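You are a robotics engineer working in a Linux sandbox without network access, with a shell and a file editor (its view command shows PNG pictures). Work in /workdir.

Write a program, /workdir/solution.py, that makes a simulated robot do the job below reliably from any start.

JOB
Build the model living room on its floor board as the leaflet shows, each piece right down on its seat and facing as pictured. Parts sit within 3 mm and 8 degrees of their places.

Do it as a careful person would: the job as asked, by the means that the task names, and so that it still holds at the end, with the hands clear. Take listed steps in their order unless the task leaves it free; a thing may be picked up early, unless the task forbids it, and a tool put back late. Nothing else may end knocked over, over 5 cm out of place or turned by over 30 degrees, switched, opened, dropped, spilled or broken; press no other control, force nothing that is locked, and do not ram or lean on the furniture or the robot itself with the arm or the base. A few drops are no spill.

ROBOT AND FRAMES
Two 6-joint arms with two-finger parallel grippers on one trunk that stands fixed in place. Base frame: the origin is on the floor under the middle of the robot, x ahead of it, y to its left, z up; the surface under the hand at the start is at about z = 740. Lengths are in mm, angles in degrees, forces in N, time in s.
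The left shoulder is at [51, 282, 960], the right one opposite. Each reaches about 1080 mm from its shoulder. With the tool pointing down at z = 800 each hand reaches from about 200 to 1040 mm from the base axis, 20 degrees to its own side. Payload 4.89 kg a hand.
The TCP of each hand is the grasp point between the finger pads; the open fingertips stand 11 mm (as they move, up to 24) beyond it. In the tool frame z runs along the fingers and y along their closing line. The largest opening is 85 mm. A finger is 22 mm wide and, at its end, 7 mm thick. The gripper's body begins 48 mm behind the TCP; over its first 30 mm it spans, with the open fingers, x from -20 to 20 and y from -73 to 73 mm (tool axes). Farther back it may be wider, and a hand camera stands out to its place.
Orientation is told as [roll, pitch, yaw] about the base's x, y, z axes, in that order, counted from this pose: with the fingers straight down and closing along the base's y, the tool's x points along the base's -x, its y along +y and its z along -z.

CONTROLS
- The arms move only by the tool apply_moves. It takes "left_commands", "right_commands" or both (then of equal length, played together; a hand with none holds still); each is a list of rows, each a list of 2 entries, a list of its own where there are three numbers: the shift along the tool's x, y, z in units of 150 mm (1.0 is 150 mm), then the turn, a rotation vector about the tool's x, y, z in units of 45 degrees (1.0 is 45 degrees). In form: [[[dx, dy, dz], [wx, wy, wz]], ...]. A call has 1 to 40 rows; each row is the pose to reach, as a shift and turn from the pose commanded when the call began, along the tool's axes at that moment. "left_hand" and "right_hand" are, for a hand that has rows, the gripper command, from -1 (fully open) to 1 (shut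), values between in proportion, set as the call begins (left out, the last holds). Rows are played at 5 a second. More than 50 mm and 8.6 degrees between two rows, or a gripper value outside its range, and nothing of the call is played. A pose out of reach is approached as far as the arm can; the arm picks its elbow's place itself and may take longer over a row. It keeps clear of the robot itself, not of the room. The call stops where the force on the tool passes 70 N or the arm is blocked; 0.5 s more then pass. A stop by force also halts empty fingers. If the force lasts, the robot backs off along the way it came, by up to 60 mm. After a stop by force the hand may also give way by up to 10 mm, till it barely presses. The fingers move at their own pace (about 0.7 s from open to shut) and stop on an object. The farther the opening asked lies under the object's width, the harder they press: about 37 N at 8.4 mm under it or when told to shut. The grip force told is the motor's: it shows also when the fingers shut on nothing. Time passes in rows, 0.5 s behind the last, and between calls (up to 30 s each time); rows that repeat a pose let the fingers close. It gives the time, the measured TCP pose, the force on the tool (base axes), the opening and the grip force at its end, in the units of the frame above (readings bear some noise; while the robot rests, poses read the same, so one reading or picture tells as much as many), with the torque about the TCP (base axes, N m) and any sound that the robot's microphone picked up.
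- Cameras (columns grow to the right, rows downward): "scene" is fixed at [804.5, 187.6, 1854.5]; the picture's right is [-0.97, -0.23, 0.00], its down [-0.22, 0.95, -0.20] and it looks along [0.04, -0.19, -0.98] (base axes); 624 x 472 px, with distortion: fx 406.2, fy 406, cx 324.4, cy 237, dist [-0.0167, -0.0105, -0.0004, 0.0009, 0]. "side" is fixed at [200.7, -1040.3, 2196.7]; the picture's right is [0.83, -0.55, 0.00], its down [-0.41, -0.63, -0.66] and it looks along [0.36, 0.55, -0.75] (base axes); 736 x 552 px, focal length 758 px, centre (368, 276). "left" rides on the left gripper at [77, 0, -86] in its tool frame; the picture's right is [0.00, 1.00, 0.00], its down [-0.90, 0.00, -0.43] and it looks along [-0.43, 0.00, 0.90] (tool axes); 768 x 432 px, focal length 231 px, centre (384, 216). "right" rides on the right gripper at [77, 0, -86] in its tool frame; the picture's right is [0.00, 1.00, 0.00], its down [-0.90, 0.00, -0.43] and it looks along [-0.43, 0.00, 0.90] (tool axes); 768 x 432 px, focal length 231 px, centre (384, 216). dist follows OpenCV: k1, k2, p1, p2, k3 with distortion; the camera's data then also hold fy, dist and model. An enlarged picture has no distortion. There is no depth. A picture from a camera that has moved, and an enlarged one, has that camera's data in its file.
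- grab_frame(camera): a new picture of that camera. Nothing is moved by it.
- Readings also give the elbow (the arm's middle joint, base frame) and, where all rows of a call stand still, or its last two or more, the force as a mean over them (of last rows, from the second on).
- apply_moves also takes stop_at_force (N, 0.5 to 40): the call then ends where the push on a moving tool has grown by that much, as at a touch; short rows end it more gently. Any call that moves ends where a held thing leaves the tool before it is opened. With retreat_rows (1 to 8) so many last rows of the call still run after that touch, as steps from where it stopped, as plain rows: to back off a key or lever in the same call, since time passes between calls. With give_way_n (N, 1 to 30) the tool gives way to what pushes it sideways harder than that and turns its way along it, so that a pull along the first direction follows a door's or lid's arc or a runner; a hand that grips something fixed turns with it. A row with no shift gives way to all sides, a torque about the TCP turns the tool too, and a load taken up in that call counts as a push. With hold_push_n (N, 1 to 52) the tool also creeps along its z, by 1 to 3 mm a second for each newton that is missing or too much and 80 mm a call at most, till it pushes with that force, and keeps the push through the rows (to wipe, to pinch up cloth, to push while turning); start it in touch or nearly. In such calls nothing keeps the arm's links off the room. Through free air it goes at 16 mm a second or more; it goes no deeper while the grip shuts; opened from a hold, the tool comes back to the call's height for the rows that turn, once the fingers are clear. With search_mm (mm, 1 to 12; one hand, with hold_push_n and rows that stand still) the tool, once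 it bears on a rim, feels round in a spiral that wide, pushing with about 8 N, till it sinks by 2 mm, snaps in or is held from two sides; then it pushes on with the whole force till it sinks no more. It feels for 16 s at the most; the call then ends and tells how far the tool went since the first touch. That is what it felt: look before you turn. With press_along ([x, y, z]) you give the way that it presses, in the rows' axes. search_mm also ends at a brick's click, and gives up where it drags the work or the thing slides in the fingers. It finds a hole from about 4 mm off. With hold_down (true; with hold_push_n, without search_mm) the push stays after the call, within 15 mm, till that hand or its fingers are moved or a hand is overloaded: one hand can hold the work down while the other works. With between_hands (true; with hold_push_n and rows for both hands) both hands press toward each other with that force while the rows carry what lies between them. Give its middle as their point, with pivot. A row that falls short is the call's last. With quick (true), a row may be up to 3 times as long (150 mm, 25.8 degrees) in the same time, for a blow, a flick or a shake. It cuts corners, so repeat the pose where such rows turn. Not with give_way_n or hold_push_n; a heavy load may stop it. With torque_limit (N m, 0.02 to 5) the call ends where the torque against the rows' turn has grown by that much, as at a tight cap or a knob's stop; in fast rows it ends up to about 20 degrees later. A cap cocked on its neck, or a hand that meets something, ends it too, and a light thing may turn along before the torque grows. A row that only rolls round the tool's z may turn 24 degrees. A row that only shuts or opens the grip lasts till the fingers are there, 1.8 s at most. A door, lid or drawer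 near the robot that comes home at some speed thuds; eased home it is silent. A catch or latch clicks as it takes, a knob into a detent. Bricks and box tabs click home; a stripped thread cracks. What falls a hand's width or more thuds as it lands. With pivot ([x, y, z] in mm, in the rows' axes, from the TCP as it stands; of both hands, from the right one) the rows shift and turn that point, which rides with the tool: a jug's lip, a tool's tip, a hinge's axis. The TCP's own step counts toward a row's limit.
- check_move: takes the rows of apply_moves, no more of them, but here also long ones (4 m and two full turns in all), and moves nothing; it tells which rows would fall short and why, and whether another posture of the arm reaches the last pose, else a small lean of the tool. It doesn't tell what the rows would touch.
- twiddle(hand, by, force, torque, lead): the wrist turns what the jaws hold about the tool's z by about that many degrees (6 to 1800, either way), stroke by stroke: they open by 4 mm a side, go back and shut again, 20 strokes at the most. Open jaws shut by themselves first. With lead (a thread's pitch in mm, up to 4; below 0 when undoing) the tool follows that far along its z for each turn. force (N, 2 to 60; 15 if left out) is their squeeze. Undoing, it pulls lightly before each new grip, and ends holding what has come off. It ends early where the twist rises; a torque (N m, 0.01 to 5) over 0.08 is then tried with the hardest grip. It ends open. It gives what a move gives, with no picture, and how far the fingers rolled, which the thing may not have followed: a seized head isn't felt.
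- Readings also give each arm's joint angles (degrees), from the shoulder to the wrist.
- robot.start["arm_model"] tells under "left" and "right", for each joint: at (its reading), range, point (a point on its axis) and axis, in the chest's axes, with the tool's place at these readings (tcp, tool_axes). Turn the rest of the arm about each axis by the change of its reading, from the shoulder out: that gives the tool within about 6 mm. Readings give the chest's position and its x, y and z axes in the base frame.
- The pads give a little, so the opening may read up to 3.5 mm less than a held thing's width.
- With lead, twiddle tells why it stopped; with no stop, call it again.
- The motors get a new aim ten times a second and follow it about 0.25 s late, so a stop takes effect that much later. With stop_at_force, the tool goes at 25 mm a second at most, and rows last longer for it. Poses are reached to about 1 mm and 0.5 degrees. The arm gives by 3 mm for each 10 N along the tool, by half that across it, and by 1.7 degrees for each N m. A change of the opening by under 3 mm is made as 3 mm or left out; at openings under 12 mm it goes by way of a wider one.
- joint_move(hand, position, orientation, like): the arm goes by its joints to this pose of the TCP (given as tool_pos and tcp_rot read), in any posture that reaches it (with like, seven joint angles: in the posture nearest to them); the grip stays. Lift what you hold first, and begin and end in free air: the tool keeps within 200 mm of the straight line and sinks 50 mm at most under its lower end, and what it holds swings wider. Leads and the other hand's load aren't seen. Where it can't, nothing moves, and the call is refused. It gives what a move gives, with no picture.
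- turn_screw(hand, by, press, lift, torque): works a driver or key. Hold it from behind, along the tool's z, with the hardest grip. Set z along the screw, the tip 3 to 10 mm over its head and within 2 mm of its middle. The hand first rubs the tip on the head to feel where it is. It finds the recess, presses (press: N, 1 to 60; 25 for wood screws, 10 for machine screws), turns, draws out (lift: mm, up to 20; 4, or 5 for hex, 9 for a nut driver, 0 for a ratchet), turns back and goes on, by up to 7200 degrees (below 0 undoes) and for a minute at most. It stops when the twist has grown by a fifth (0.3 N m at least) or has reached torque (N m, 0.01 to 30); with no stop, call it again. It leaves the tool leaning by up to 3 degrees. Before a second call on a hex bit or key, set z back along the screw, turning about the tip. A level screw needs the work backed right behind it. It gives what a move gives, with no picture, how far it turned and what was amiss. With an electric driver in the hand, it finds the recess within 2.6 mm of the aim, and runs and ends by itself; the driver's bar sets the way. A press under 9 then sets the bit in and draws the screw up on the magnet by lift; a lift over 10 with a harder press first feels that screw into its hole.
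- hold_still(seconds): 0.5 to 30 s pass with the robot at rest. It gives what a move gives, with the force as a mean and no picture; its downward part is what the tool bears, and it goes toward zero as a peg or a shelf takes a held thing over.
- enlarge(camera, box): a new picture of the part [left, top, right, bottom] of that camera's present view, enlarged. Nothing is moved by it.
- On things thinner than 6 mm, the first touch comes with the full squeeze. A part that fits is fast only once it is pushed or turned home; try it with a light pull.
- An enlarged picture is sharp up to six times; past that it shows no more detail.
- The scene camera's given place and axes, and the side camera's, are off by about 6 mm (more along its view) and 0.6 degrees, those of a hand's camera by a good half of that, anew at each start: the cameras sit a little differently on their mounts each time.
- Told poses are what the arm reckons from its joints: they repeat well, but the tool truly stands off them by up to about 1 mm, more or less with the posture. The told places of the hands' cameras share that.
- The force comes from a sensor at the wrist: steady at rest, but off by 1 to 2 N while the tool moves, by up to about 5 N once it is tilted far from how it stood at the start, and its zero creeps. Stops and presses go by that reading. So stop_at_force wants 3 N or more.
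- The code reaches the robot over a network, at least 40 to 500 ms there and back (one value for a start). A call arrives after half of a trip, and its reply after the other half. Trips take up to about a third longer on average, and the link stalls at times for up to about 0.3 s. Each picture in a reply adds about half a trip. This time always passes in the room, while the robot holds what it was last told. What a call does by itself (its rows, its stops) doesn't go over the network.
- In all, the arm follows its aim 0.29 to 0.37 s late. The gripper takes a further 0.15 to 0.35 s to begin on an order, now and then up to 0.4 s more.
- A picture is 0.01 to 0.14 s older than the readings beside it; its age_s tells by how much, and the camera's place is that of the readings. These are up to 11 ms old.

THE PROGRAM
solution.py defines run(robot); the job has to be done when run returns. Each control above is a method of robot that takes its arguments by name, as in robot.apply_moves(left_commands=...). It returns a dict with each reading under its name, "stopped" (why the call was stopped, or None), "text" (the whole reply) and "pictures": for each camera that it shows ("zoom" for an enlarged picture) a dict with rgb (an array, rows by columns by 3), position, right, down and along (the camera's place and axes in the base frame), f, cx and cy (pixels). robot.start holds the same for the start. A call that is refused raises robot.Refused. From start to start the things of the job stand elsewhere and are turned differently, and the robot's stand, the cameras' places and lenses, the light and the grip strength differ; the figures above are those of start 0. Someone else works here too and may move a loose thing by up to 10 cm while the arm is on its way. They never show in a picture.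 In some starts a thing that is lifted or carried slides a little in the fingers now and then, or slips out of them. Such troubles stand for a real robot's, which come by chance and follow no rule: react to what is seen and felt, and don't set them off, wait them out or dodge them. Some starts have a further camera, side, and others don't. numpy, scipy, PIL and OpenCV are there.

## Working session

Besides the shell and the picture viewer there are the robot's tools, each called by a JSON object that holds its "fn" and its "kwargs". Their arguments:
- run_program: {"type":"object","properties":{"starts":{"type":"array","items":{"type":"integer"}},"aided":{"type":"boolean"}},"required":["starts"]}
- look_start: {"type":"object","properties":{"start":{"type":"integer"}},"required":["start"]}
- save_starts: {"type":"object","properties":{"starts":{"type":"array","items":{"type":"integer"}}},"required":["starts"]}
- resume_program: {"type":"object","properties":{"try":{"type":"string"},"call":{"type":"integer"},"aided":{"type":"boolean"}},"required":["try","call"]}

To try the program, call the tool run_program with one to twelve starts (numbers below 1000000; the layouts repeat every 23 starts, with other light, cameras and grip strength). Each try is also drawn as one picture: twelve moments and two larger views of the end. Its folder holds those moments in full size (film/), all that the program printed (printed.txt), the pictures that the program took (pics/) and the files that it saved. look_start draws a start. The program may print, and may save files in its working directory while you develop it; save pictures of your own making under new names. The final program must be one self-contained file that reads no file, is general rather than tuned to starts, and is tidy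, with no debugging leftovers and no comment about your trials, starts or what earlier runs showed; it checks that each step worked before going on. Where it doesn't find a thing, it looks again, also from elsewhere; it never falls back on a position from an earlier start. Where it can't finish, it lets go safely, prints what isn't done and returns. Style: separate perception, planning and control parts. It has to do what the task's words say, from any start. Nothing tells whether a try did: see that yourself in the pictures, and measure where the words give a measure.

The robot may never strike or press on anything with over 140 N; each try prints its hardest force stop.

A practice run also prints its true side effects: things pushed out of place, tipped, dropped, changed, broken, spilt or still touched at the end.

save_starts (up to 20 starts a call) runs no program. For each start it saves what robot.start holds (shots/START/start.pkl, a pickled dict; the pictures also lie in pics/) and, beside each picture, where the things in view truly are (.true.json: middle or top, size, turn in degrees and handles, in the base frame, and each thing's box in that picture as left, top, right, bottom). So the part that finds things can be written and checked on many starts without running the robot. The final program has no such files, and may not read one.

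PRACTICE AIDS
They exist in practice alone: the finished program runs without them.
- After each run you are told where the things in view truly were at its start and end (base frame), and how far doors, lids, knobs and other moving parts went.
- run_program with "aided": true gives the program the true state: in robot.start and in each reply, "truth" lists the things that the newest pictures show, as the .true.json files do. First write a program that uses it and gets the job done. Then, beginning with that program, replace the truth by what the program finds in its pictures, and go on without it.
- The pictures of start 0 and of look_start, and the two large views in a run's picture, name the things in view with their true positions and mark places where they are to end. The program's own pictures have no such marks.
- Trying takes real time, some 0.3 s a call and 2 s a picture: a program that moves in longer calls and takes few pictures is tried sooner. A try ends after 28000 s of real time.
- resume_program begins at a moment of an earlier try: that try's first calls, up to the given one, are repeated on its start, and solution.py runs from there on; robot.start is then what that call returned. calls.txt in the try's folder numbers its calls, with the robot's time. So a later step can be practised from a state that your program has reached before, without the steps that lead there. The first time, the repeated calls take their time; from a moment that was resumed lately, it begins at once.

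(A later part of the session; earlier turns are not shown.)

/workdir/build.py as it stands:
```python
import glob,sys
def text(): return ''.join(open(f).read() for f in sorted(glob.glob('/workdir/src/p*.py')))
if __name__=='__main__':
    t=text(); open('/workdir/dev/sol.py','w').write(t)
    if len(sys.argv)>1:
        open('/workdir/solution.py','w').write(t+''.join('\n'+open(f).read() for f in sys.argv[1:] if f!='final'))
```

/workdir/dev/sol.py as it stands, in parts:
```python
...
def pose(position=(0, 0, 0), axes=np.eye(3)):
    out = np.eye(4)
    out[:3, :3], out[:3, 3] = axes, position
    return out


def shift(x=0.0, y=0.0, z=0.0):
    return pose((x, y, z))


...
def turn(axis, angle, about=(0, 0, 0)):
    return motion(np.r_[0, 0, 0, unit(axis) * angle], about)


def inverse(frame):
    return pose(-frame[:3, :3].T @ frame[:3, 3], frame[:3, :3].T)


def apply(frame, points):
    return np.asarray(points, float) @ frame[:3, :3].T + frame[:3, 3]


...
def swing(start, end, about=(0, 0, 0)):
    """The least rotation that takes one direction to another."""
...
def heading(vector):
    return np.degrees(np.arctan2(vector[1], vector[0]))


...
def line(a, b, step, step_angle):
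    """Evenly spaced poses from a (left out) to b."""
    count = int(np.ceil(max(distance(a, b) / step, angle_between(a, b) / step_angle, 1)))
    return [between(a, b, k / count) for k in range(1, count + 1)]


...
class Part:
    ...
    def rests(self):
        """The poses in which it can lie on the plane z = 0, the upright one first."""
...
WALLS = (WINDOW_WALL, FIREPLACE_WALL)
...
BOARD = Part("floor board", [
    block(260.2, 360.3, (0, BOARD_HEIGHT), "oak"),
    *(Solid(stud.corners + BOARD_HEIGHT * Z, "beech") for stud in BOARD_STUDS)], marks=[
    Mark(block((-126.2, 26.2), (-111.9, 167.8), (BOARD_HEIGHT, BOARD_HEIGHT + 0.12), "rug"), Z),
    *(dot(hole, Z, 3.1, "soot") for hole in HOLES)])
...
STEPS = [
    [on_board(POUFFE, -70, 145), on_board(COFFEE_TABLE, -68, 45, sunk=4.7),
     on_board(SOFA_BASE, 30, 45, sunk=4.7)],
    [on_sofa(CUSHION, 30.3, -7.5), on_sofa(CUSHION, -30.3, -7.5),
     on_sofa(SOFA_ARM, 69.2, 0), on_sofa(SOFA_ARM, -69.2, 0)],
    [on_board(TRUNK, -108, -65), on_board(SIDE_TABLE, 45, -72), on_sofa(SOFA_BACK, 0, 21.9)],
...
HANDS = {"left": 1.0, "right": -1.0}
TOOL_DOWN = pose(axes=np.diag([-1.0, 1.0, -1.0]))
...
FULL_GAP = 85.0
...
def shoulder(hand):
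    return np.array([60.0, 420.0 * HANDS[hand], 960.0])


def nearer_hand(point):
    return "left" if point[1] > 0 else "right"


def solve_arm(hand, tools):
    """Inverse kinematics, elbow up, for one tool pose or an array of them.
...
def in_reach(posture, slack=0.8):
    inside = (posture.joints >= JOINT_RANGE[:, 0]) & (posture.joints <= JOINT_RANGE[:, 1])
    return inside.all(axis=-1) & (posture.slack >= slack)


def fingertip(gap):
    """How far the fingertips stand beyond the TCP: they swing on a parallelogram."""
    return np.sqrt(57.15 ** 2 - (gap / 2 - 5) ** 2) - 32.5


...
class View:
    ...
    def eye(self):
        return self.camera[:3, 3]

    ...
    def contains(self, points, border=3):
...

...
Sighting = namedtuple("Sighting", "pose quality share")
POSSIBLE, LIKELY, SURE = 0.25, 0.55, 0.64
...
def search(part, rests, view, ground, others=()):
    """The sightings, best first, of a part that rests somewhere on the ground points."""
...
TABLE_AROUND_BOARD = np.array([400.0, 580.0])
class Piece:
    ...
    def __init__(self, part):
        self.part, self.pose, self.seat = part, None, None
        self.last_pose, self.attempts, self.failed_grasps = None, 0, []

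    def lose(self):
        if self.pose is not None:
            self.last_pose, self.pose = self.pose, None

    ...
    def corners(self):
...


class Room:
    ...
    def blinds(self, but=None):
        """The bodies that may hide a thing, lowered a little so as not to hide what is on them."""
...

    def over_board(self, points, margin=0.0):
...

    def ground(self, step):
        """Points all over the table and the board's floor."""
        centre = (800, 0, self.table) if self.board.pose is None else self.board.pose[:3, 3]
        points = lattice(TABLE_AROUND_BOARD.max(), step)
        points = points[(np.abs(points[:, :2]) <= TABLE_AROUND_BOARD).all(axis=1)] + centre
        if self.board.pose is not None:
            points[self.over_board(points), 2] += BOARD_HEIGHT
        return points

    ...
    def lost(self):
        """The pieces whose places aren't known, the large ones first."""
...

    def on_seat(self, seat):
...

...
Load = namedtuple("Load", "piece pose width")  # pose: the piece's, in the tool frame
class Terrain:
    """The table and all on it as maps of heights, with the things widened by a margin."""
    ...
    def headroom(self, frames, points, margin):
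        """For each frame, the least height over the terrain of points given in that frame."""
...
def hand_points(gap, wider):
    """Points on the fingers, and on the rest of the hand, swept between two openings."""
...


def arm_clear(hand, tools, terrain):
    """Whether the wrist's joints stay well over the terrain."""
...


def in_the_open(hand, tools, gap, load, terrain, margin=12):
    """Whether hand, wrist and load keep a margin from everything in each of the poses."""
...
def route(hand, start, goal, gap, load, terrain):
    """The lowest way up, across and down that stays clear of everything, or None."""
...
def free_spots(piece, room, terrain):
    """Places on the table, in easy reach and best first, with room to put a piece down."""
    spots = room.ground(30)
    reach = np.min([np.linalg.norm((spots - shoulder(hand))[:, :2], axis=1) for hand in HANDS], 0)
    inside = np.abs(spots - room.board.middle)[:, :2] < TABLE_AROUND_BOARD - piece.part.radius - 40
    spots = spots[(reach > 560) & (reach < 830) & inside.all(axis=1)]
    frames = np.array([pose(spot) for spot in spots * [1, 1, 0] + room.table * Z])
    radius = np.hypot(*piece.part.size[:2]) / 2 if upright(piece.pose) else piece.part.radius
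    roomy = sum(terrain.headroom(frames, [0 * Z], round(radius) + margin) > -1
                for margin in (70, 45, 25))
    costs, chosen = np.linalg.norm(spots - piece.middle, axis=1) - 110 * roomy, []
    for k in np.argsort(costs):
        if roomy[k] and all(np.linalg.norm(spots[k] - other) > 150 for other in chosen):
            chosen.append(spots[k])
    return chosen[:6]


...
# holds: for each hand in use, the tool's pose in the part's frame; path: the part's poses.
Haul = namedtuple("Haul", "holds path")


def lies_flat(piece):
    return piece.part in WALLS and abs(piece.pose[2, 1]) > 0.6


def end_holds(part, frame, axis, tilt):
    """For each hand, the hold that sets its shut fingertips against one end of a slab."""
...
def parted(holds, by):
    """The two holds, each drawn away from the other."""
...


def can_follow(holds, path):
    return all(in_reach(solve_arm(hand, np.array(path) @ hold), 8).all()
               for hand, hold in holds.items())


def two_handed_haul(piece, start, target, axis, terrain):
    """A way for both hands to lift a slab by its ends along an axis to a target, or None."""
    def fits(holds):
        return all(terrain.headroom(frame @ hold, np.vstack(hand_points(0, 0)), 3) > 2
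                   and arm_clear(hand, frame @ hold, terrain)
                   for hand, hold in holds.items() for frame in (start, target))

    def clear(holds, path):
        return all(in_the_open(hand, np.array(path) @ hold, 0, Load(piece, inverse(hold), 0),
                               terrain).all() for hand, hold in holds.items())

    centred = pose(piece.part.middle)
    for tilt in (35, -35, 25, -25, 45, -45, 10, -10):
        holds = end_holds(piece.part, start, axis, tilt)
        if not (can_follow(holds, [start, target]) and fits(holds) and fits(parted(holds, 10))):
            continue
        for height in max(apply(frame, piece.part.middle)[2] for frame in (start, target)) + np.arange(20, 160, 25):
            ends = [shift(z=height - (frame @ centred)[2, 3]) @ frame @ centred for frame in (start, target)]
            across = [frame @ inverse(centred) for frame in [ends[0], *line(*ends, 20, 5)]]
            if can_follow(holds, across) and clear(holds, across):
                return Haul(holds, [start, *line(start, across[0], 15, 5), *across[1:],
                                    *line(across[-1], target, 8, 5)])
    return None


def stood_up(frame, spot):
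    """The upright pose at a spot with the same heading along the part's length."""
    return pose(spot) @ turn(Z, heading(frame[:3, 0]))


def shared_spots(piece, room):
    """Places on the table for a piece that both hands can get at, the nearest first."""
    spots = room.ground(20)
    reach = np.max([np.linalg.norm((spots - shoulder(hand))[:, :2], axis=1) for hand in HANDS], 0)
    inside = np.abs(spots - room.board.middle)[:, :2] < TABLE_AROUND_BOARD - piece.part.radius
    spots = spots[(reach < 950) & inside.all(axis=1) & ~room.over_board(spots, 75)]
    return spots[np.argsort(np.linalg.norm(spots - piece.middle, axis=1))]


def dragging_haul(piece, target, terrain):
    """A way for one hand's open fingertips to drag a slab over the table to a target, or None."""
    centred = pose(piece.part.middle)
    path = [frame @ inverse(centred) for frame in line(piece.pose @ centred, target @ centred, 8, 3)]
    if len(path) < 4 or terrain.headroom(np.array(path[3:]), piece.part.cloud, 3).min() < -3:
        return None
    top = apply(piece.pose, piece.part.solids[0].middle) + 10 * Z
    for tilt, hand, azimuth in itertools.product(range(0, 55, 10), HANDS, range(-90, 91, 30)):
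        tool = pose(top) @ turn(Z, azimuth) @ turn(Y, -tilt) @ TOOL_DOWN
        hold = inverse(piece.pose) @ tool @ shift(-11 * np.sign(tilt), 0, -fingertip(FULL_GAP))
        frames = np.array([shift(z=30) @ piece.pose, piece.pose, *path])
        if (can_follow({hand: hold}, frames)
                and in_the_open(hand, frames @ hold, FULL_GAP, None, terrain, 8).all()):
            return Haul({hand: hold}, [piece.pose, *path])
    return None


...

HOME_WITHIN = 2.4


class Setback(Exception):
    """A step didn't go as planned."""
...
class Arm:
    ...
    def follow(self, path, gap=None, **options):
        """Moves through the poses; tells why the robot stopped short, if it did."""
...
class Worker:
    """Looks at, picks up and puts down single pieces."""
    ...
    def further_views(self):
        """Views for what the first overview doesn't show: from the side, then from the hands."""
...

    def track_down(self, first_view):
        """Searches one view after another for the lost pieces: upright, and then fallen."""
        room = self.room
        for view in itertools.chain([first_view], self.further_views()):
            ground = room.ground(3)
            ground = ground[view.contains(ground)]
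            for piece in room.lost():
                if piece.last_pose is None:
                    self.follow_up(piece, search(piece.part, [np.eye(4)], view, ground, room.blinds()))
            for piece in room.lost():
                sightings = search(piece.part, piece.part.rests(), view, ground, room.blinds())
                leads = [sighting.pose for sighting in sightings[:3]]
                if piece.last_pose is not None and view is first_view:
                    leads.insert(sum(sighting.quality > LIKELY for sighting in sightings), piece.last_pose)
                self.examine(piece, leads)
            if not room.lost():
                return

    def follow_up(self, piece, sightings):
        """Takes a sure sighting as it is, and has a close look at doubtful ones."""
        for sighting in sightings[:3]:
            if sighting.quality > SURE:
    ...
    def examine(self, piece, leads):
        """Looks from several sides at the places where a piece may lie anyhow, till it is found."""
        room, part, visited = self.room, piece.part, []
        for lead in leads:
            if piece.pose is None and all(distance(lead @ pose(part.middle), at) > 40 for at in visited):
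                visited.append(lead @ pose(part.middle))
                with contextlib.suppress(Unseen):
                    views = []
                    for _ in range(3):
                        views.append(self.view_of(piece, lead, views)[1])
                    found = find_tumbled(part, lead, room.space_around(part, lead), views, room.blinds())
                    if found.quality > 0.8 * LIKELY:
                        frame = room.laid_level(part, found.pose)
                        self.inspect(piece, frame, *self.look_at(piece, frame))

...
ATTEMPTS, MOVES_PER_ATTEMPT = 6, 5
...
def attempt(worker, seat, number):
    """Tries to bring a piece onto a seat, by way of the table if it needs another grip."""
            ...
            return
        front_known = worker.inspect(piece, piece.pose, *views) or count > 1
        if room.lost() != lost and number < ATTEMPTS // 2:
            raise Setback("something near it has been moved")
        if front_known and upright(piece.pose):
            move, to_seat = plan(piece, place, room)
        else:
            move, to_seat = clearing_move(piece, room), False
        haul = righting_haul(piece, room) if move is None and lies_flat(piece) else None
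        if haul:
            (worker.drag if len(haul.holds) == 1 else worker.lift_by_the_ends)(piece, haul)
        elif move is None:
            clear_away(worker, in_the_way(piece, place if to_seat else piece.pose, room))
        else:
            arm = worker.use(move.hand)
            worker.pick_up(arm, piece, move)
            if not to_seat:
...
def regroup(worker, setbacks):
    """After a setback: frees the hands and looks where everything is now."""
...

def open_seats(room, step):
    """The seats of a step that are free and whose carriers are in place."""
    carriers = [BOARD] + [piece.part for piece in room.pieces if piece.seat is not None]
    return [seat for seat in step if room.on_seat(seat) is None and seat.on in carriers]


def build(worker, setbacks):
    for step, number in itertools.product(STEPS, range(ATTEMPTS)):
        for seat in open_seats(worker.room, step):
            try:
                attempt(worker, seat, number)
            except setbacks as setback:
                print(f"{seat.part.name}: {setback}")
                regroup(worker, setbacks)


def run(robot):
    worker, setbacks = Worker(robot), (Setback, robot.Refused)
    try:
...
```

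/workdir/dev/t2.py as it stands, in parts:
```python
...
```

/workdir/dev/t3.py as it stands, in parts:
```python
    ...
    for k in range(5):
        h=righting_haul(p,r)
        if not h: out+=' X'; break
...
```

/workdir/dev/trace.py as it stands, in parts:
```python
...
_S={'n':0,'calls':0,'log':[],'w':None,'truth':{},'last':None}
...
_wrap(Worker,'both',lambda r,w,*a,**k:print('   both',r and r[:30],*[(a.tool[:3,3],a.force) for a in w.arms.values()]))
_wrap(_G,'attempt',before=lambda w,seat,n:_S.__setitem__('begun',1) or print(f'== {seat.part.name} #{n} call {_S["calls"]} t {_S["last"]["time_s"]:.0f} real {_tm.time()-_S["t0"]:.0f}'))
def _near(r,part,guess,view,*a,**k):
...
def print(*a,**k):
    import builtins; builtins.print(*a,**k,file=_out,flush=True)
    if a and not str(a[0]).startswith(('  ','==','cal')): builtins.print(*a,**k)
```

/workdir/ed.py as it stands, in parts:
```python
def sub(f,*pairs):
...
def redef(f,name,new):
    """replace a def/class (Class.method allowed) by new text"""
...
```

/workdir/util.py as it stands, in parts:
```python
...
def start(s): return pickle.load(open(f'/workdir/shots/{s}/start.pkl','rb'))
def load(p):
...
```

```bash
cd /workdir; cat > tmp/e1.py <<'EOF'
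from ed import *
sub('p4b','''    def ground(self, step):
        """Points all over the table and the board's floor."""''','''    def ground(self, step, margin=0.0):
        """Points all over the board's floor and the table, up to a margin from its edges."""''','<= TABLE_AROUND_BOARD).all','<= TABLE_AROUND_BOARD - margin).all')
sub('p5','''    spots = room.ground(30)
    reach = np.min([np.linalg.norm((spots - shoulder(hand))[:, :2], axis=1) for hand in HANDS], 0)
    inside = np.abs(spots - room.board.middle)[:, :2] < TABLE_AROUND_BOARD - piece.part.radius - 40
    spots = spots[(reach > 560) & (reach < 830) & inside.all(axis=1)]
''','''    spots = room.ground(30, piece.part.radius + 40)
    reach = from_shoulders(spots).min(axis=0)
    spots = spots[(reach > 560) & (reach < 830)]
''')
sub('p3','''def nearer_hand(''','''def from_shoulders(points):
    return np.array([np.linalg.norm((points - shoulder(hand))[:, :2], axis=1) for hand in HANDS])


def nearer_hand(''')
redef('p5','shared_spots','')
redef('p5','stood_up','')
redef('p5','can_follow','''
def can_follow(holds, path):
    """Whether the arms, keeping apart, reach these holds on a part all along its path."""
    postures = [solve_arm(hand, np.array(path) @ hold) for hand, hold in holds.items()]
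    links = [np.hstack(np.linspace(p.links[:, :-1], p.links[:, 1:], 5)) for p in postures]
    return (all(in_reach(posture, 8).all() for posture in postures)
            and all(np.linalg.norm(a[:, None] - b[:, :, None], axis=3).min() > 160
                    for a, b in itertools.pairwise(links)))


def glide(part, start, target, step, step_angle):
    """Poses from start to target between which the part's middle goes straight."""
    ends = [frame @ pose(part.middle) for frame in (start, target)]
    return [start] + [frame @ pose(-part.middle) for frame in line(*ends, step, step_angle)]
''')
redef('p5','two_handed_haul','''
def two_handed_haul(piece, start, target, axis, terrain):
    """A way for both hands to lift a slab by its ends along an axis to a target, or None."""
    def fits(holds):
        return all(terrain.headroom(frame @ hold, np.vstack(hand_points(0, 0)), 3) > 2
                   and arm_clear(hand, frame @ hold, terrain)
                   for hand, hold in holds.items() for frame in (start, target))

    def clear(holds, path):
        return all(in_the_open(hand, np.array(path) @ hold, 0, Load(piece, inverse(hold), 0),
                               terrain).all() for hand, hold in holds.items())

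    rise = apply(target - start, piece.part.middle)[2]
    for tilt in (35, -35, 25, -25, 45, -45, 10, -10):
        holds = end_holds(piece.part, start, axis, tilt)
        if can_follow(holds, [start, target]) and fits(holds) and fits(parted(holds, 10)):
            for up in max(rise, 0) + np.arange(20, 160, 25):
                across = glide(piece.part, shift(z=up) @ start, shift(z=up - rise) @ target, 20, 5)
                if can_follow(holds, across) and clear(holds, across):
                    return Haul(holds, [start, *line(start, across[0], 15, 5), *across[1:],
                                        *line(across[-1], target, 8, 5)])
    return None
''')
redef('p5','dragging_haul','''
def dragging_haul(piece, target, terrain):
    """A way for one hand's open fingertips to drag a slab over the table to a target, or None."""
    path = glide(piece.part, piece.pose, target, 8, 3)
    if len(path) < 5 or terrain.headroom(np.array(path[3:]), piece.part.cloud, 3).min() < -3:
        return None
    top = apply(piece.pose, piece.part.core) + 10 * Z
    frames = np.array([shift(z=30) @ piece.pose, *path])
    for tilt, hand, azimuth in itertools.product(range(0, 55, 10), HANDS, (0, 30, -30, 70, -70)):
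        tool = pose(top) @ turn(Z, azimuth) @ turn(Y, -tilt) @ TOOL_DOWN
        hold = inverse(piece.pose) @ tool @ shift(-11 * np.sign(tilt), 0, -fingertip(FULL_GAP))
        if (can_follow({hand: hold}, frames)
                and in_the_open(hand, frames @ hold, FULL_GAP, None, terrain, 8).all()):
            return Haul({hand: hold}, path)
    return None
''')
redef('p5','righting_haul','''
def righting_hauls(piece, room):
    """Tries at the next haul toward standing a fallen wall up, the most direct ones first."""
    def raising(start, spot):
        return two_handed_haul(piece, start, pose(spot) @ turn(Z, heading(start[:3, 0])), X, terrain)

    def slid(spot, angle=0):
        return pose((spot - piece.middle) * [1, 1, 0]) @ turn(Z, angle, piece.middle) @ piece.pose

    terrain, spots = Terrain(room, piece), room.ground(20, piece.part.radius)
    spots = spots[~room.over_board(spots, 75)]
    spots = spots[np.argsort(np.linalg.norm(spots - piece.middle, axis=1))]
    reach = from_shoulders(spots).max(axis=0)
    shared = spots[reach < 950]
    yield from (raising(piece.pose, spot) for spot in shared[::7])
    if piece.corners[:, 2].min() > room.table + 5:
        flat = pose(axes=swing(piece.pose[:3, 1], piece.pose[2, 1] * Z)[:3, :3] @ piece.pose[:3, :3])
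        flat = pose(-apply(flat, piece.part.middle)) @ shift(z=piece.part.size[1] / 2) @ flat
        for axis, spot in itertools.product((X, Z), shared[::7]):
            yield two_handed_haul(piece, piece.pose, pose(spot) @ flat, axis, terrain)
    square = -heading(piece.pose[:3, 0]) % 180 - 90
    for spot in shared:
        limit = DRAG_TURN * np.linalg.norm((spot - piece.middle)[:2])
        for angle in set(np.clip(square + np.array([-20, 0, 20]), -limit, limit)):
            if all(raising(slid(spot, angle + error), spot) for error in (-6, 6)):
                yield dragging_haul(piece, slid(spot, angle), terrain)
    for spot in spots[np.argsort(reach)][::3]:
        yield dragging_haul(piece, slid(spot), terrain)


def righting_haul(piece, room):
    flat = piece.part in WALLS and abs(piece.pose[2, 1]) > 0.6
    return next(filter(None, righting_hauls(piece, room)), None) if flat else None
''')
redef('p5','lies_flat','')
sub('p5','''Haul = namedtuple("Haul", "holds path")
''','''Haul = namedtuple("Haul", "holds path")

DRAG_TURN = 0.28  # degrees that fingertips can turn a slab for each mm that they drag it
''')
sub('p7','righting_haul(piece, room) if move is None and lies_flat(piece) else None','None if move else righting_haul(piece, room)')
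EOF
PYTHONPATH=. python3 tmp/e1.py && python3 build.py; cd dev; python3 t3.py 0 | grep -v " [01]s$"; python3 resume.py 12_47 458
```

```text
wind [1081. -380.] -10 r>[ 608. -296.] -10 n62 l>[608. -36.] -83 n34 lr>[608. -36.] -83 n27 8s
wind [1050. -308.] 45 X 6s
wind [ 910. -338.] -171 r>[ 608. -336.] -171 n39 r>[ 608. -116.] -110 n29 lr>[ 608. -116.] -110 n27 6s
wind [653. 206.] -8 l>[608. 124.] -8 n13 l>[ 608. -156.] -86 n37 lr>[ 608. -156.] -86 n27 3s
```

{"fn": "resume_program", "kwargs": {"try": "012_start47", "call": 458}}

```text
start 47: the program ran to its end; ended at 1091 s after 86 calls; force stops 0; side effects: none; picture: runs/015_start47/film.png
truly, at the start (base frame, mm): model window wall middle [1043.0, 231.0, 797.0], turned -87.0 degrees; model fireplace wall middle [1069.0, -388.0, 797.0], turned -70.0 degrees; model sofa base middle [724.0, 249.0, 759.0], turned -92.0 degrees; model sofa arm middle [852.0, 387.0, 753.0], turned -83.0 degrees; model seat cushion middle [855.0, 183.0, 746.0], turned -115.0 degrees; model sofa arm middle [942.0, 331.0, 753.0], turned -86.0 degrees; model seat cushion middle [925.0, 239.0, 746.0], turned -90.0 degrees; model sofa back middle [986.0, 221.0, 761.0], turned -102.0 degrees; model coffee table middle [660.0, -230.0, 760.0], turned -56.0 degrees; model sideboard middle [976.0, -342.0, 775.0], turned -72.0 degrees; model armchair middle [664.0, -361.0, 766.0], turned -94.0 degrees; model trunk middle [898.0, -525.0, 755.0], turned -97.0 degrees; model pouffe middle [772.0, -342.0, 755.0], turned -78.0 degrees; model side table middle [798.0, -418.0, 762.0], turned -80.0 degrees; model tree middle [964.0, -481.0, 772.0], turned -93.0 degrees; model lamp stand middle [881.0, -311.0, 788.0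], turned -87.0 degrees
truly, at the end (base frame, mm): model window wall middle [980.0, -6.0, 817.0], turned -90.0 degrees; model fireplace wall middle [977.0, -183.0, 817.0], turned -90.0 degrees; model sofa base middle [895.0, -30.0, 774.0], turned -90.0 degrees; model sofa arm middle [895.0, 39.0, 801.0], turned -90.0 degrees; model seat cushion middle [888.0, -60.0, 794.0], turned -90.0 degrees; model sofa arm middle [895.0, -99.0, 801.0], turned -90.0 degrees; model seat cushion middle [887.0, 1.0, 794.0], turned -91.0 degrees; model sofa back middle [916.0, -30.0, 809.0], turned -90.0 degrees; model coffee table middle [797.0, -30.0, 775.0], turned -90.0 degrees; model sideboard middle [805.0, -232.0, 795.0], turned 180.0 degrees; model armchair middle [830.0, -150.0, 786.0], turned 180.0 degrees; model trunk middle [757.0, -140.0, 775.0], turned -90.0 degrees; model pouffe middle [795.0, 70.0, 775.0], turned -78.0 degrees; model side table middle [910.0, -147.0, 782.0], turned -79.0 degrees; model tree middle [920.0, -225.0, 792.0], turned -93.0 degrees; model lamp stand middle [920.0, 78.0, 808.0], turned -89.0 degrees
The model is built.
end calls 544 pics 53 t 1085.9 real 170 cpu 24
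```

```bash
cd /workdir; cut -c1-230 runs/015_start47/trace.txt | sed 's/array//g; s/np.float64//g'
```

```text
== window wall #0 call 487 t 945 real 37
   near p28 window wall q0.75 sh1.00 [ 0.5 -0.4 -0.0]
   way True [ 0.0 -1.0 -0.0] q0.75 turned 0 [[0.5, 0.43], [None, None], [0.48, None], [None, 0.44]]
   no plan [1027.6  270.1  750.0] [ 0.0 -1.0 -0.0]
   haul [1084.8  272.3  750.0] -88.0 (['left'], ([685.5, 284.8, 750.0]), (-110.0), 51)
   near p30 window wall q0.76 sh1.00 [-3.6  0.4 -0.1]
   way True [ 0.0 -1.0 -0.0] q0.76 turned 0 [[0.51, 0.45], [None, None], [0.48, None], [None, 0.46]]
   no plan [627.7 304.3 750.0] [ 0.0 -1.0 -0.0]
   haul [681.6 284.9 750.0] -110.0 (['left', 'right'], ([685.5, 284.8, 797.5]), (-110.0), 28)
   both stopped in row 2 (right hand): (([735.0, 395.8, 767.4]), ([3.9, 1.3, 0.6])) (([652.9, 166.1, 767.7]), ([-1.9,  0.3, -0.5]))
   both None (([709.8, 405.5, 810.9]), ([ 2.5, 10.7,  3.9])) (([628.2, 176.9, 809.4]), ([ -4.1, -12.2,  -1.8]))
   both None (([712.7, 410.6, 809.6]), ([-2.0, -2.5,  4.4])) (([624.9, 170.3, 811.0]), ([ 0.0, -0.3, -1.8]))
   near p34 window wall q0.75 sh1.00 [-0.4  1.1 -0.3]
   plan [685.1 285.9]  l w20 o38/31 tilt50 tip[-84.0   0.0  90.3] skew0 lean3 sl162/8 c7.3
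   near p36 window wall q0.92 sh1.00 [-0.1 -0.0 -0.0]
   held p37 s0.98 len628 [-0.1 -0.1  1.2 -0.1 -0.3 -0.2] gap [(19.9, 30)]
   held p38 s0.95 len625 [-0.3  0.0 -0.4  0.0  0.0  0.0] gap [(19.9, 30)]
   held p39 s0.98 len628 [ 0.4 -0.1  0.3 -0.0 -0.1 -0.0] gap [(19.9, 30)]
   board s0.89 len842 [-0.0 -0.2  0.6]
   held p40 s0.96 len625 [ 0.4  0.0 -0.5  0.1 -0.2  0.1] gap [(19.9, 29)]
   held p41 s0.97 len625 [-0.2 -0.1  0.3 -0.0  0.1 -0.0] gap [(19.9, 29)]
   board s0.84 len882 [ 0.1 -0.3  0.9]
   lower 1.1 off [ 0.4 -0.5  1.1 -0.1 -0.2  0.0] F [ 1.9 -1.4  6.5]
   board s0.97 len1205 [ 0.1 -0.1  1.0]
   SEATED True p43 s0.89 len870 [ 0.2  0.4  0.6 -0.0 -0.1  0.3]
The model is built.
end calls 544 pics 53 t 1085.9 real 170 cpu 24
```

View /workdir/runs/015_start47/film.png

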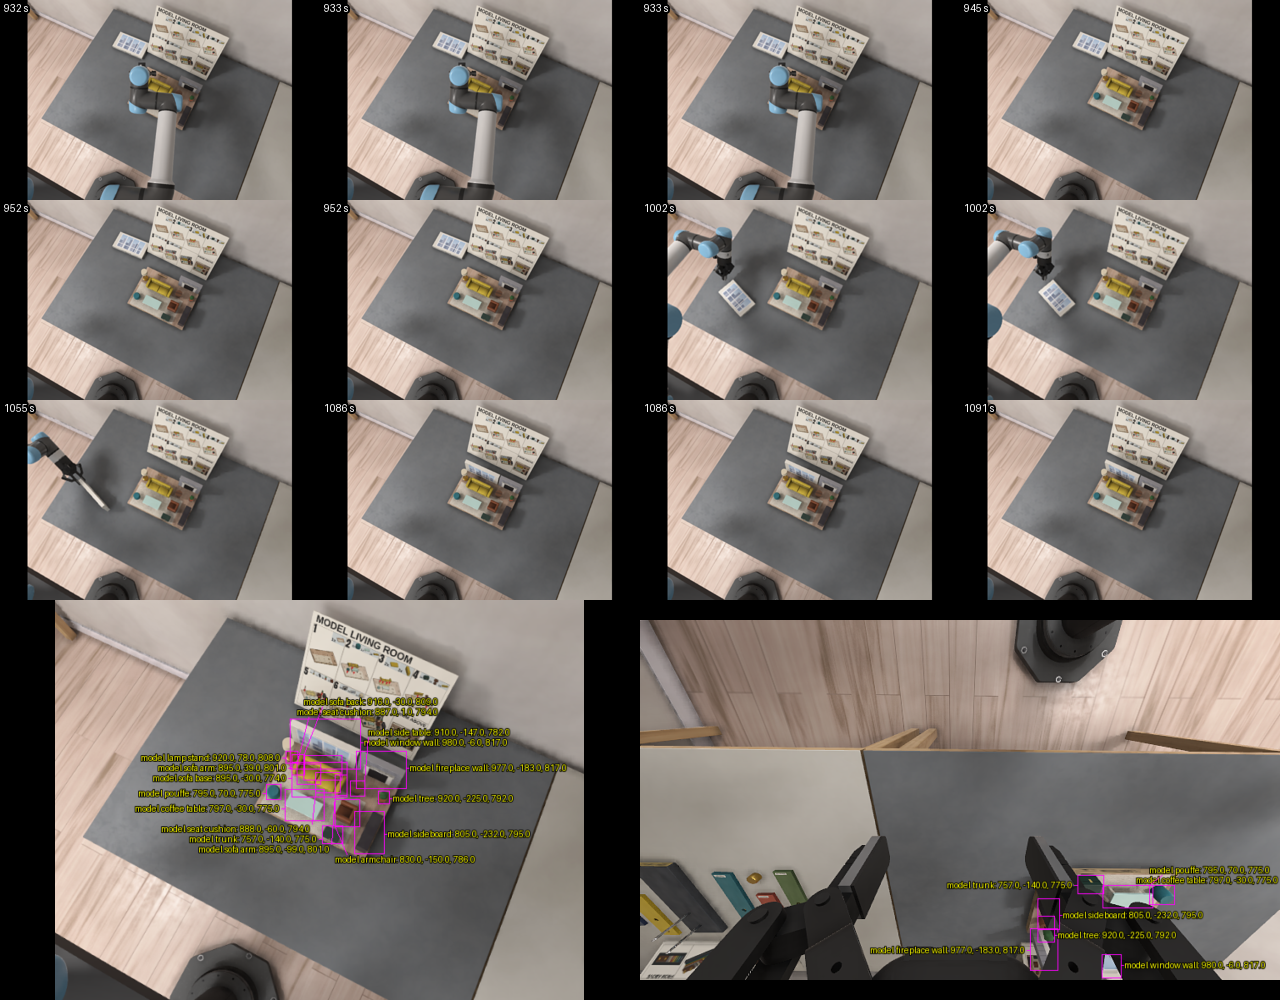

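```bash
cd /workdir; cat > tmp/e1.py <<'EOF'
from ed import *
sub('p4b','''        self.last_pose, self.attempts, self.failed_grasps = None, 0, []
''','''        self.last_pose, self.searches, self.attempts, self.failed_grasps = None, 0, 0, []
''','self.last_pose, self.pose = self.pose, None','self.last_pose, self.pose, self.searches = self.pose, None, 0')
redef('p6','Worker.track_down','''
    def track_down(self, first_view):
        """Searches one view after another for the lost pieces: upright, and then fallen."""
        room, views = self.room, itertools.chain([first_view], self.further_views())
        sought = [piece for piece in room.lost() if piece.searches < SEARCHES]
        for piece in sought:
            piece.searches += 1
        while sought and (view := next(views, None)):
            ground = room.ground(3)
            ground = ground[view.contains(ground)]
            for piece in sought:
                if piece.last_pose is None:
                    self.follow_up(piece, search(piece.part, [np.eye(4)], view, ground, room.blinds()))
            for piece in sought:
                if piece.pose is None:
                    sightings = search(piece.part, piece.part.rests(), view, ground, room.blinds())[:3]
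                    if piece.last_pose is not None and view is first_view:
                        sightings.append(Sighting(piece.last_pose, LIKELY, 1))
                    self.examine(piece, sorted(sightings, key=lambda lead: -lead.quality))
            sought = [piece for piece in sought if piece.pose is None]
''')
sub('p6','''        for lead in leads:
''','''        for lead, *_ in leads:
''','HOME_WITHIN = 2.4\n','HOME_WITHIN = 2.4\nSEARCHES = 3\n')
redef('p7','build','''
def build(worker, setbacks):
    """Goes through the steps; a seat that gives trouble is left till the others of its step are done."""
    for step, numbers in itertools.product(STEPS, np.split(np.arange(ATTEMPTS), 2)):
        for seat, number in itertools.product(step, numbers):
            try:
                if is_open(worker.room, seat):
                    attempt(worker, seat, number)
            except setbacks as setback:
                print(f"{seat.part.name}: {setback}")
                regroup(worker, setbacks)
''')
redef('p7','open_seats','''
def is_open(room, seat):
    """Whether a seat is free and what carries it is in place."""
    carriers = [BOARD] + [piece.part for piece in room.pieces if piece.seat is not None]
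    return room.on_seat(seat) is None and seat.on in carriers
''')
sub('/workdir/dev/trace.py',"""    if a and not str(a[0]).startswith(('  ','==','cal')): builtins.print(*a,**k)""","""    if a and not str(a[0]).startswith(('  ','==','cal')) and 'DROP' not in str(a[0]) and str(a) not in _S.setdefault('said',set()): builtins.print(*(str(x)[:600 if 'Traceb' in str(x) else 110] for x in a),**k); _S['said'].add(str(a))""",
"builtins.print(*a,**k,file=_out,flush=True)","builtins.print(*(str(x).replace('array','').replace('np.float64','') for x in a),**k,file=_out,flush=True)",
"_S.__setitem__('begun',1) or print(","_S.__setitem__('begun',1) or _pk.dump(_S['log'],open('log.pkl','wb')) or print(")
EOF
PYTHONPATH=. python3 tmp/e1.py; cat > dev/drop.py <<'EOF'
_go=Worker.go; SEARCHES=1; _SHARE=0.5
def _dropping(w,arm,goal,gap=None):
    if 'rng' not in _S: _S['rng']=np.random.default_rng(int(abs(w.robot.start['left_tool_pos'][0])*10)+int(w.robot.start['pictures']['left']['rgb'].sum())%1000)
    rng=_S['rng']
    if not arm.load or getattr(arm.load.piece,'dropped',0): return _go(w,arm,goal,gap)
    arm.load.piece.dropped=1
    if rng.random()>_SHARE: return _go(w,arm,goal,gap)
    path=route(arm.hand,arm.tool,goal,arm.gap,arm.load,Terrain(w.room,arm.load.piece)); k=rng.integers(1,len(path)+1); path+=path[-1:]*4
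    arm.follow(path[:k]); arm.follow(path[k:k+3],min(arm.gap+10,85)); print('   DROP at',(arm.tool@arm.load.pose)[:3,3])
    raise Setback('DROP')
Worker.go=_dropping
EOF
python3 build.py dev/trace.py dev/drop.py
```

```text
(no output)
```

{"fn": "run_program", "kwargs": {"starts": [28,30,33,34,36,37]}}

```text
start 28: the program ran to its end; ended at 1135 s after 648 calls; force stops 0; side effects: none; picture: runs/016_start28/film.png
truly, at the start (base frame, mm): model window wall middle [1036.0, 289.0, 797.0], turned -100.0 degrees; model fireplace wall middle [1054.0, -363.0, 797.0], turned -91.0 degrees; model sofa base middle [707.0, 222.0, 759.0], turned -71.0 degrees; model sofa arm middle [805.0, 359.0, 753.0], turned -61.0 degrees; model seat cushion middle [837.0, 237.0, 746.0], turned -93.0 degrees; model sofa arm middle [913.0, 235.0, 753.0], turned -84.0 degrees; model seat cushion middle [938.0, 168.0, 746.0], turned -78.0 degrees; model sofa back middle [914.0, 355.0, 761.0], turned -81.0 degrees; model coffee table middle [674.0, -266.0, 760.0], turned -107.0 degrees; model sideboard middle [976.0, -379.0, 775.0], turned -78.0 degrees; model armchair middle [772.0, -504.0, 766.0], turned -67.0 degrees; model trunk middle [968.0, -523.0, 755.0], turned -128.0 degrees; model pouffe middle [830.0, -321.0, 755.0], turned -57.0 degrees; model side table middle [836.0, -410.0, 762.0], turned -73.0 degrees; model tree middle [890.0, -499.0, 772.0], turned -71.0 degrees; model lamp stand middle [911.0, -354.0, 788.0], turned -87.0 degrees
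truly, at the end (base frame, mm): model window wall middle [980.0, -6.0, 817.0], turned -90.0 degrees; model fireplace wall middle [977.0, -183.0, 817.0], turned -90.0 degrees; model sofa base middle [895.0, -30.0, 774.0], turned -90.0 degrees; model sofa arm middle [896.0, 39.0, 801.0], turned -90.0 degrees; model seat cushion middle [888.0, 0.0, 794.0], turned -90.0 degrees; model sofa arm middle [895.0, -99.0, 801.0], turned -90.0 degrees; model seat cushion middle [887.0, -60.0, 794.0], turned -90.0 degrees; model sofa back middle [916.0, -31.0, 809.0], turned -90.0 degrees; model coffee table middle [797.0, -30.0, 775.0], turned -90.0 degrees; model sideboard middle [805.0, -232.0, 795.0], turned 180.0 degrees; model armchair middle [830.0, -150.0, 786.0], turned -180.0 degrees; model trunk middle [757.0, -140.0, 775.0], turned -90.0 degrees; model pouffe middle [795.0, 70.0, 775.0], turned -63.0 degrees; model side table middle [910.0, -147.0, 782.0], turned -84.0 degrees; model tree middle [920.0, -225.0, 792.0], turned -68.0 degrees; model lamp stand middle [920.0, 78.0, 808.0], turned -90.0 degrees
sideboard: stopped in row 6 (right hand): the held thing left the tool; the commanded pose is now the measured
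The model is built.
end calls 648 pics 349 t 1134.2 real 1623 cpu 407

start 30: the program ran to its end; ended at 1528 s after 793 calls; force stops 0; side effects: none; picture: runs/016_start30/film.png
truly, at the start (base frame, mm): model window wall middle [1041.0, 318.0, 797.0], turned -84.0 degrees; model fireplace wall middle [1037.0, -389.0, 797.0], turned -93.0 degrees; model sofa base middle [665.0, 171.0, 759.0], turned -94.0 degrees; model sofa arm middle [727.0, 364.0, 753.0], turned -95.0 degrees; model seat cushion middle [820.0, 182.0, 746.0], turned -125.0 degrees; model sofa arm middle [750.0, 298.0, 753.0], turned -61.0 degrees; model seat cushion middle [925.0, 242.0, 746.0], turned -89.0 degrees; model sofa back middle [982.0, 252.0, 761.0], turned -85.0 degrees; model coffee table middle [632.0, -240.0, 760.0], turned -82.0 degrees; model sideboard middle [971.0, -362.0, 775.0], turned -93.0 degrees; model armchair middle [656.0, -443.0, 766.0], turned -76.0 degrees; model trunk middle [970.0, -504.0, 755.0], turned -78.0 degrees; model pouffe middle [837.0, -328.0, 755.0], turned -74.0 degrees; model side table middle [757.0, -315.0, 762.0], turned -74.0 degrees; model tree middle [732.0, -499.0, 772.0], turned -98.0 degrees; model lamp stand middle [899.0, -347.0, 788.0], turned -106.0 degrees
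truly, at the end (base frame, mm): model window wall middle [980.0, -5.0, 817.0], turned -89.0 degrees; model fireplace wall middle [977.0, -183.0, 817.0], turned -90.0 degrees; model sofa base middle [895.0, -29.0, 774.0], turned -90.0 degrees; model sofa arm middle [895.0, 40.0, 801.0], turned -90.0 degrees; model seat cushion middle [888.0, -60.0, 794.0], turned -90.0 degrees; model sofa arm middle [896.0, -99.0, 801.0], turned -90.0 degrees; model seat cushion middle [888.0, 1.0, 794.0], turned -90.0 degrees; model sofa back middle [908.0, 306.0, 761.0], turned -92.0 degrees; model coffee table middle [797.0, -30.0, 775.0], turned -90.0 degrees; model sideboard middle [805.0, -232.0, 795.0], turned 180.0 degrees; model armchair middle [830.0, -149.0, 786.0], turned -180.0 degrees; model trunk middle [757.0, -140.0, 775.0], turned -90.0 degrees; model pouffe middle [795.0, 70.0, 775.0], turned -75.0 degrees; model side table middle [910.0, -146.0, 782.0], turned -73.0 degrees; model tree middle [920.0, -224.0, 792.0], turned -99.0 degrees; model lamp stand middle [920.0, 78.0, 808.0], turned -90.0 degrees
pouffe: it isn't to be seen
sofa back: it isn't to be seen
sofa back: there is no way to grip it
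sideboard: stopped in row 11 (right hand): the held thing left the tool; the commanded pose is now the measure
Not in place: sofa back.
end calls 793 pics 478 t 1522.4 real 2337 cpu 786

start 33: the program ran to its end; ended at 1552 s after 968 calls; force stops 0; side effects: none; picture: runs/016_start33/film.png
truly, at the start (base frame, mm): model window wall middle [1023.0, 312.0, 797.0], turned -96.0 degrees; model fireplace wall middle [1089.0, -405.0, 797.0], turned -102.0 degrees; model sofa base middle [750.0, 236.0, 759.0], turned -68.0 degrees; model sofa arm middle [738.0, 366.0, 753.0], turned -99.0 degrees; model seat cushion middle [844.0, 205.0, 746.0], turned -86.0 degrees; model sofa arm middle [850.0, 290.0, 753.0], turned -90.0 degrees; model seat cushion middle [938.0, 177.0, 746.0], turned -98.0 degrees; model sofa back middle [913.0, 326.0, 761.0], turned -80.0 degrees; model coffee table middle [679.0, -239.0, 760.0], turned -80.0 degrees; model sideboard middle [970.0, -365.0, 775.0], turned -86.0 degrees; model armchair middle [684.0, -407.0, 766.0], turned -85.0 degrees; model trunk middle [943.0, -504.0, 755.0], turned -112.0 degrees; model pouffe middle [775.0, -307.0, 755.0], turned -121.0 degrees; model side table middle [785.0, -423.0, 762.0], turned -105.0 degrees; model tree middle [746.0, -494.0, 772.0], turned -110.0 degrees; model lamp stand middle [858.0, -324.0, 788.0], turned -71.0 degrees
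truly, at the end (base frame, mm): model window wall middle [980.0, -6.0, 817.0], turned -89.0 degrees; model fireplace wall middle [977.0, -183.0, 817.0], turned -90.0 degrees; model sofa base middle [895.0, -30.0, 774.0], turned -90.0 degrees; model sofa arm middle [895.0, 40.0, 801.0], turned -90.0 degrees; model seat cushion middle [888.0, 1.0, 794.0], turned -90.0 degrees; model sofa arm middle [895.0, -99.0, 801.0], turned -90.0 degrees; model seat cushion middle [887.0, -60.0, 794.0], turned -90.0 degrees; model sofa back middle [917.0, -29.0, 809.0], turned -90.0 degrees; model coffee table middle [635.0, -159.0, 760.0], turned -95.0 degrees; model sideboard middle [805.0, -232.0, 795.0], turned 180.0 degrees; model armchair middle [830.0, -150.0, 786.0], turned -180.0 degrees; model trunk middle [757.0, -140.0, 775.0], turned -90.0 degrees; model pouffe middle [795.0, 70.0, 775.0], turned -127.0 degrees; model side table middle [910.0, -147.0, 782.0], turned -105.0 degrees; model tree middle [920.0, -225.0, 792.0], turned -67.0 degrees; model lamp stand middle [920.0, 78.0, 808.0], turned 150.0 degrees
While clearing the hands: it has slipped out of the fingers
coffee table: there is no way to grip it
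lamp stand: it isn't where it was
Not in place: coffee table.
end calls 968 pics 576 t 1548.0 real 2272 cpu 657

start 34: the program ran to its end; ended at 2565 s after 1148 calls; force stops 0; side effects: none; picture: runs/016_start34/film.png
truly, at the start (base frame, mm): model window wall middle [1059.0, 245.0, 797.0], turned -104.0 degrees; model fireplace wall middle [1069.0, -406.0, 797.0], turned -64.0 degrees; model sofa base middle [663.0, 225.0, 759.0], turned -80.0 degrees; model sofa arm middle [880.0, 326.0, 753.0], turned -99.0 degrees; model seat cushion middle [818.0, 233.0, 746.0], turned -85.0 degrees; model sofa arm middle [850.0, 290.0, 753.0], turned -90.0 degrees; model seat cushion middle [902.0, 174.0, 746.0], turned -108.0 degrees; model sofa back middle [944.0, 323.0, 761.0], turned -80.0 degrees; model coffee table middle [653.0, -316.0, 760.0], turned -124.0 degrees; model sideboard middle [960.0, -363.0, 775.0], turned -91.0 degrees; model armchair middle [747.0, -474.0, 766.0], turned -111.0 degrees; model trunk middle [970.0, -459.0, 755.0], turned -89.0 degrees; model pouffe middle [775.0, -339.0, 755.0], turned -89.0 degrees; model side table middle [847.0, -356.0, 762.0], turned -96.0 degrees; model tree middle [909.0, -519.0, 772.0], turned -68.0 degrees; model lamp stand middle [880.0, -290.0, 788.0], turned -85.0 degrees
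truly, at the end (base frame, mm): model window wall middle [980.0, -5.0, 817.0], turned -89.0 degrees; model fireplace wall middle [977.0, -183.0, 817.0], turned -90.0 degrees; model sofa base middle [895.0, -29.0, 774.0], turned -90.0 degrees; model sofa arm middle [895.0, 40.0, 801.0], turned -90.0 degrees; model seat cushion middle [888.0, -60.0, 794.0], turned -90.0 degrees; model sofa arm middle [895.0, -98.0, 801.0], turned 90.0 degrees; model seat cushion middle [888.0, 1.0, 794.0], turned -90.0 degrees; model sofa back middle [917.0, -29.0, 809.0], turned -90.0 degrees; model coffee table middle [797.0, -30.0, 775.0], turned -90.0 degrees; model sideboard middle [805.0, -231.0, 795.0], turned 180.0 degrees; model armchair middle [830.0, -149.0, 786.0], turned -180.0 degrees; model trunk middle [757.0, -140.0, 775.0], turned -90.0 degrees; model pouffe middle [795.0, 71.0, 775.0], turned -89.0 degrees; model side table middle [910.0, -146.0, 782.0], turned -96.0 degrees; model tree middle [925.0, -185.0, 773.0], turned 9.0 degrees; model lamp stand middle [920.0, 78.0, 808.0], turned -90.0 degrees
seat cushion: it has been moved
window wall: row 1 steps farther than a row can; nothing moved
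lamp shade: there is no way to grip it
tree: there is no way to grip it
Not in place: tree, lamp shade.
end calls 1148 pics 690 t 2550.3 real 3139 cpu 999

start 36: the program ran to its end; ended at 1107 s after 658 calls; force stops 0; side effects: none; picture: runs/016_start36/film.png
truly, at the start (base frame, mm): model window wall middle [1047.0, 197.0, 797.0], turned -96.0 degrees; model fireplace wall middle [1048.0, -340.0, 797.0], turned -88.0 degrees; model sofa base middle [750.0, 237.0, 759.0], turned -71.0 degrees; model sofa arm middle [829.0, 348.0, 753.0], turned -88.0 degrees; model seat cushion middle [844.0, 155.0, 746.0], turned -90.0 degrees; model sofa arm middle [883.0, 281.0, 753.0], turned -103.0 degrees; model seat cushion middle [944.0, 206.0, 746.0], turned -65.0 degrees; model sofa back middle [965.0, 361.0, 761.0], turned -118.0 degrees; model coffee table middle [637.0, -303.0, 760.0], turned -123.0 degrees; model sideboard middle [976.0, -334.0, 775.0], turned -96.0 degrees; model armchair middle [640.0, -436.0, 766.0], turned -78.0 degrees; model trunk middle [1064.0, -471.0, 755.0], turned -113.0 degrees; model pouffe middle [742.0, -308.0, 755.0], turned -75.0 degrees; model side table middle [816.0, -306.0, 762.0], turned -68.0 degrees; model tree middle [738.0, -445.0, 772.0], turned -98.0 degrees; model lamp stand middle [884.0, -296.0, 788.0], turned -100.0 degrees
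truly, at the end (base frame, mm): model window wall middle [980.0, -6.0, 817.0], turned -90.0 degrees; model fireplace wall middle [977.0, -183.0, 817.0], turned -90.0 degrees; model sofa base middle [895.0, -30.0, 774.0], turned -90.0 degrees; model sofa arm middle [895.0, 39.0, 801.0], turned 90.0 degrees; model seat cushion middle [888.0, -60.0, 794.0], turned -90.0 degrees; model sofa arm middle [895.0, -99.0, 801.0], turned -90.0 degrees; model seat cushion middle [888.0, 1.0, 794.0], turned -90.0 degrees; model sofa back middle [917.0, -30.0, 809.0], turned -90.0 degrees; model coffee table middle [797.0, -30.0, 775.0], turned -90.0 degrees; model sideboard middle [805.0, -232.0, 795.0], turned -180.0 degrees; model armchair middle [830.0, -150.0, 786.0], turned -180.0 degrees; model trunk middle [757.0, -140.0, 775.0], turned -90.0 degrees; model pouffe middle [795.0, 70.0, 775.0], turned -73.0 degrees; model side table middle [910.0, -147.0, 782.0], turned -69.0 degrees; model tree middle [920.0, -225.0, 792.0], turned -99.0 degrees; model lamp stand middle [920.0, 78.0, 808.0], turned -89.0 degrees
trunk: stopped in row 7 (right hand): the held thing left the tool; the commanded pose is now the measured one
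sideboard: stopped in row 3 (right hand): the force on the tool changed by as much as was asked; the commanded
The model is built.
end calls 658 pics 347 t 1105.9 real 1518 cpu 318

start 37: the program ran to its end; ended at 2342 s after 1034 calls; force stops 0; side effects: none; picture: runs/016_start37/film.png
truly, at the start (base frame, mm): model window wall middle [1029.0, 321.0, 797.0], turned -80.0 degrees; model fireplace wall middle [1069.0, -403.0, 797.0], turned -113.0 degrees; model sofa base middle [647.0, 167.0, 759.0], turned -107.0 degrees; model sofa arm middle [782.0, 361.0, 753.0], turned -104.0 degrees; model seat cushion middle [766.0, 173.0, 746.0], turned -115.0 degrees; model sofa arm middle [724.0, 285.0, 753.0], turned -82.0 degrees; model seat cushion middle [920.0, 168.0, 746.0], turned -94.0 degrees; model sofa back middle [941.0, 348.0, 761.0], turned -70.0 degrees; model coffee table middle [757.0, -358.0, 760.0], turned -77.0 degrees; model sideboard middle [987.0, -375.0, 775.0], turned -93.0 degrees; model armchair middle [652.0, -362.0, 766.0], turned -75.0 degrees; model trunk middle [949.0, -502.0, 755.0], turned -73.0 degrees; model pouffe middle [850.0, -316.0, 755.0], turned -93.0 degrees; model side table middle [852.0, -417.0, 762.0], turned -67.0 degrees; model tree middle [748.0, -457.0, 772.0], turned -64.0 degrees; model lamp stand middle [909.0, -331.0, 788.0], turned -85.0 degrees
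truly, at the end (base frame, mm): model window wall middle [980.0, -6.0, 817.0], turned -90.0 degrees; model fireplace wall middle [977.0, -183.0, 817.0], turned -90.0 degrees; model sofa base middle [895.0, -29.0, 774.0], turned -90.0 degrees; model sofa arm middle [895.0, 40.0, 801.0], turned 90.0 degrees; model seat cushion middle [888.0, -60.0, 794.0], turned -90.0 degrees; model sofa arm middle [895.0, -99.0, 801.0], turned -90.0 degrees; model seat cushion middle [888.0, 1.0, 794.0], turned -90.0 degrees; model sofa back middle [917.0, -30.0, 809.0], turned -90.0 degrees; model coffee table middle [797.0, -30.0, 775.0], turned -90.0 degrees; model sideboard middle [805.0, -232.0, 795.0], turned 180.0 degrees; model armchair middle [830.0, -150.0, 786.0], turned -180.0 degrees; model trunk middle [757.0, -140.0, 775.0], turned -90.0 degrees; model pouffe middle [795.0, 70.0, 775.0], turned -94.0 degrees; model side table middle [910.0, -147.0, 782.0], turned -7.0 degrees; model tree middle [920.0, -225.0, 792.0], turned -64.0 degrees; model lamp stand middle [920.0, 78.0, 808.0], turned 30.0 degrees
seat cushion: stopped in row 7 (right hand): the held thing left the tool; the commanded pose is now the measu
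seat cushion: stopped in row 5 (left hand): the held thing left the tool; the commanded pose is now the measur
armchair: the fingers didn't shut on it
armchair: it has been moved
armchair: it isn't where it was
armchair: stopped in row 8 (right hand): the held thing left the tool; the commanded pose is now the measured 
The model is built.
end calls 1034 pics 581 t 2335.5 real 2764 cpu 751
```

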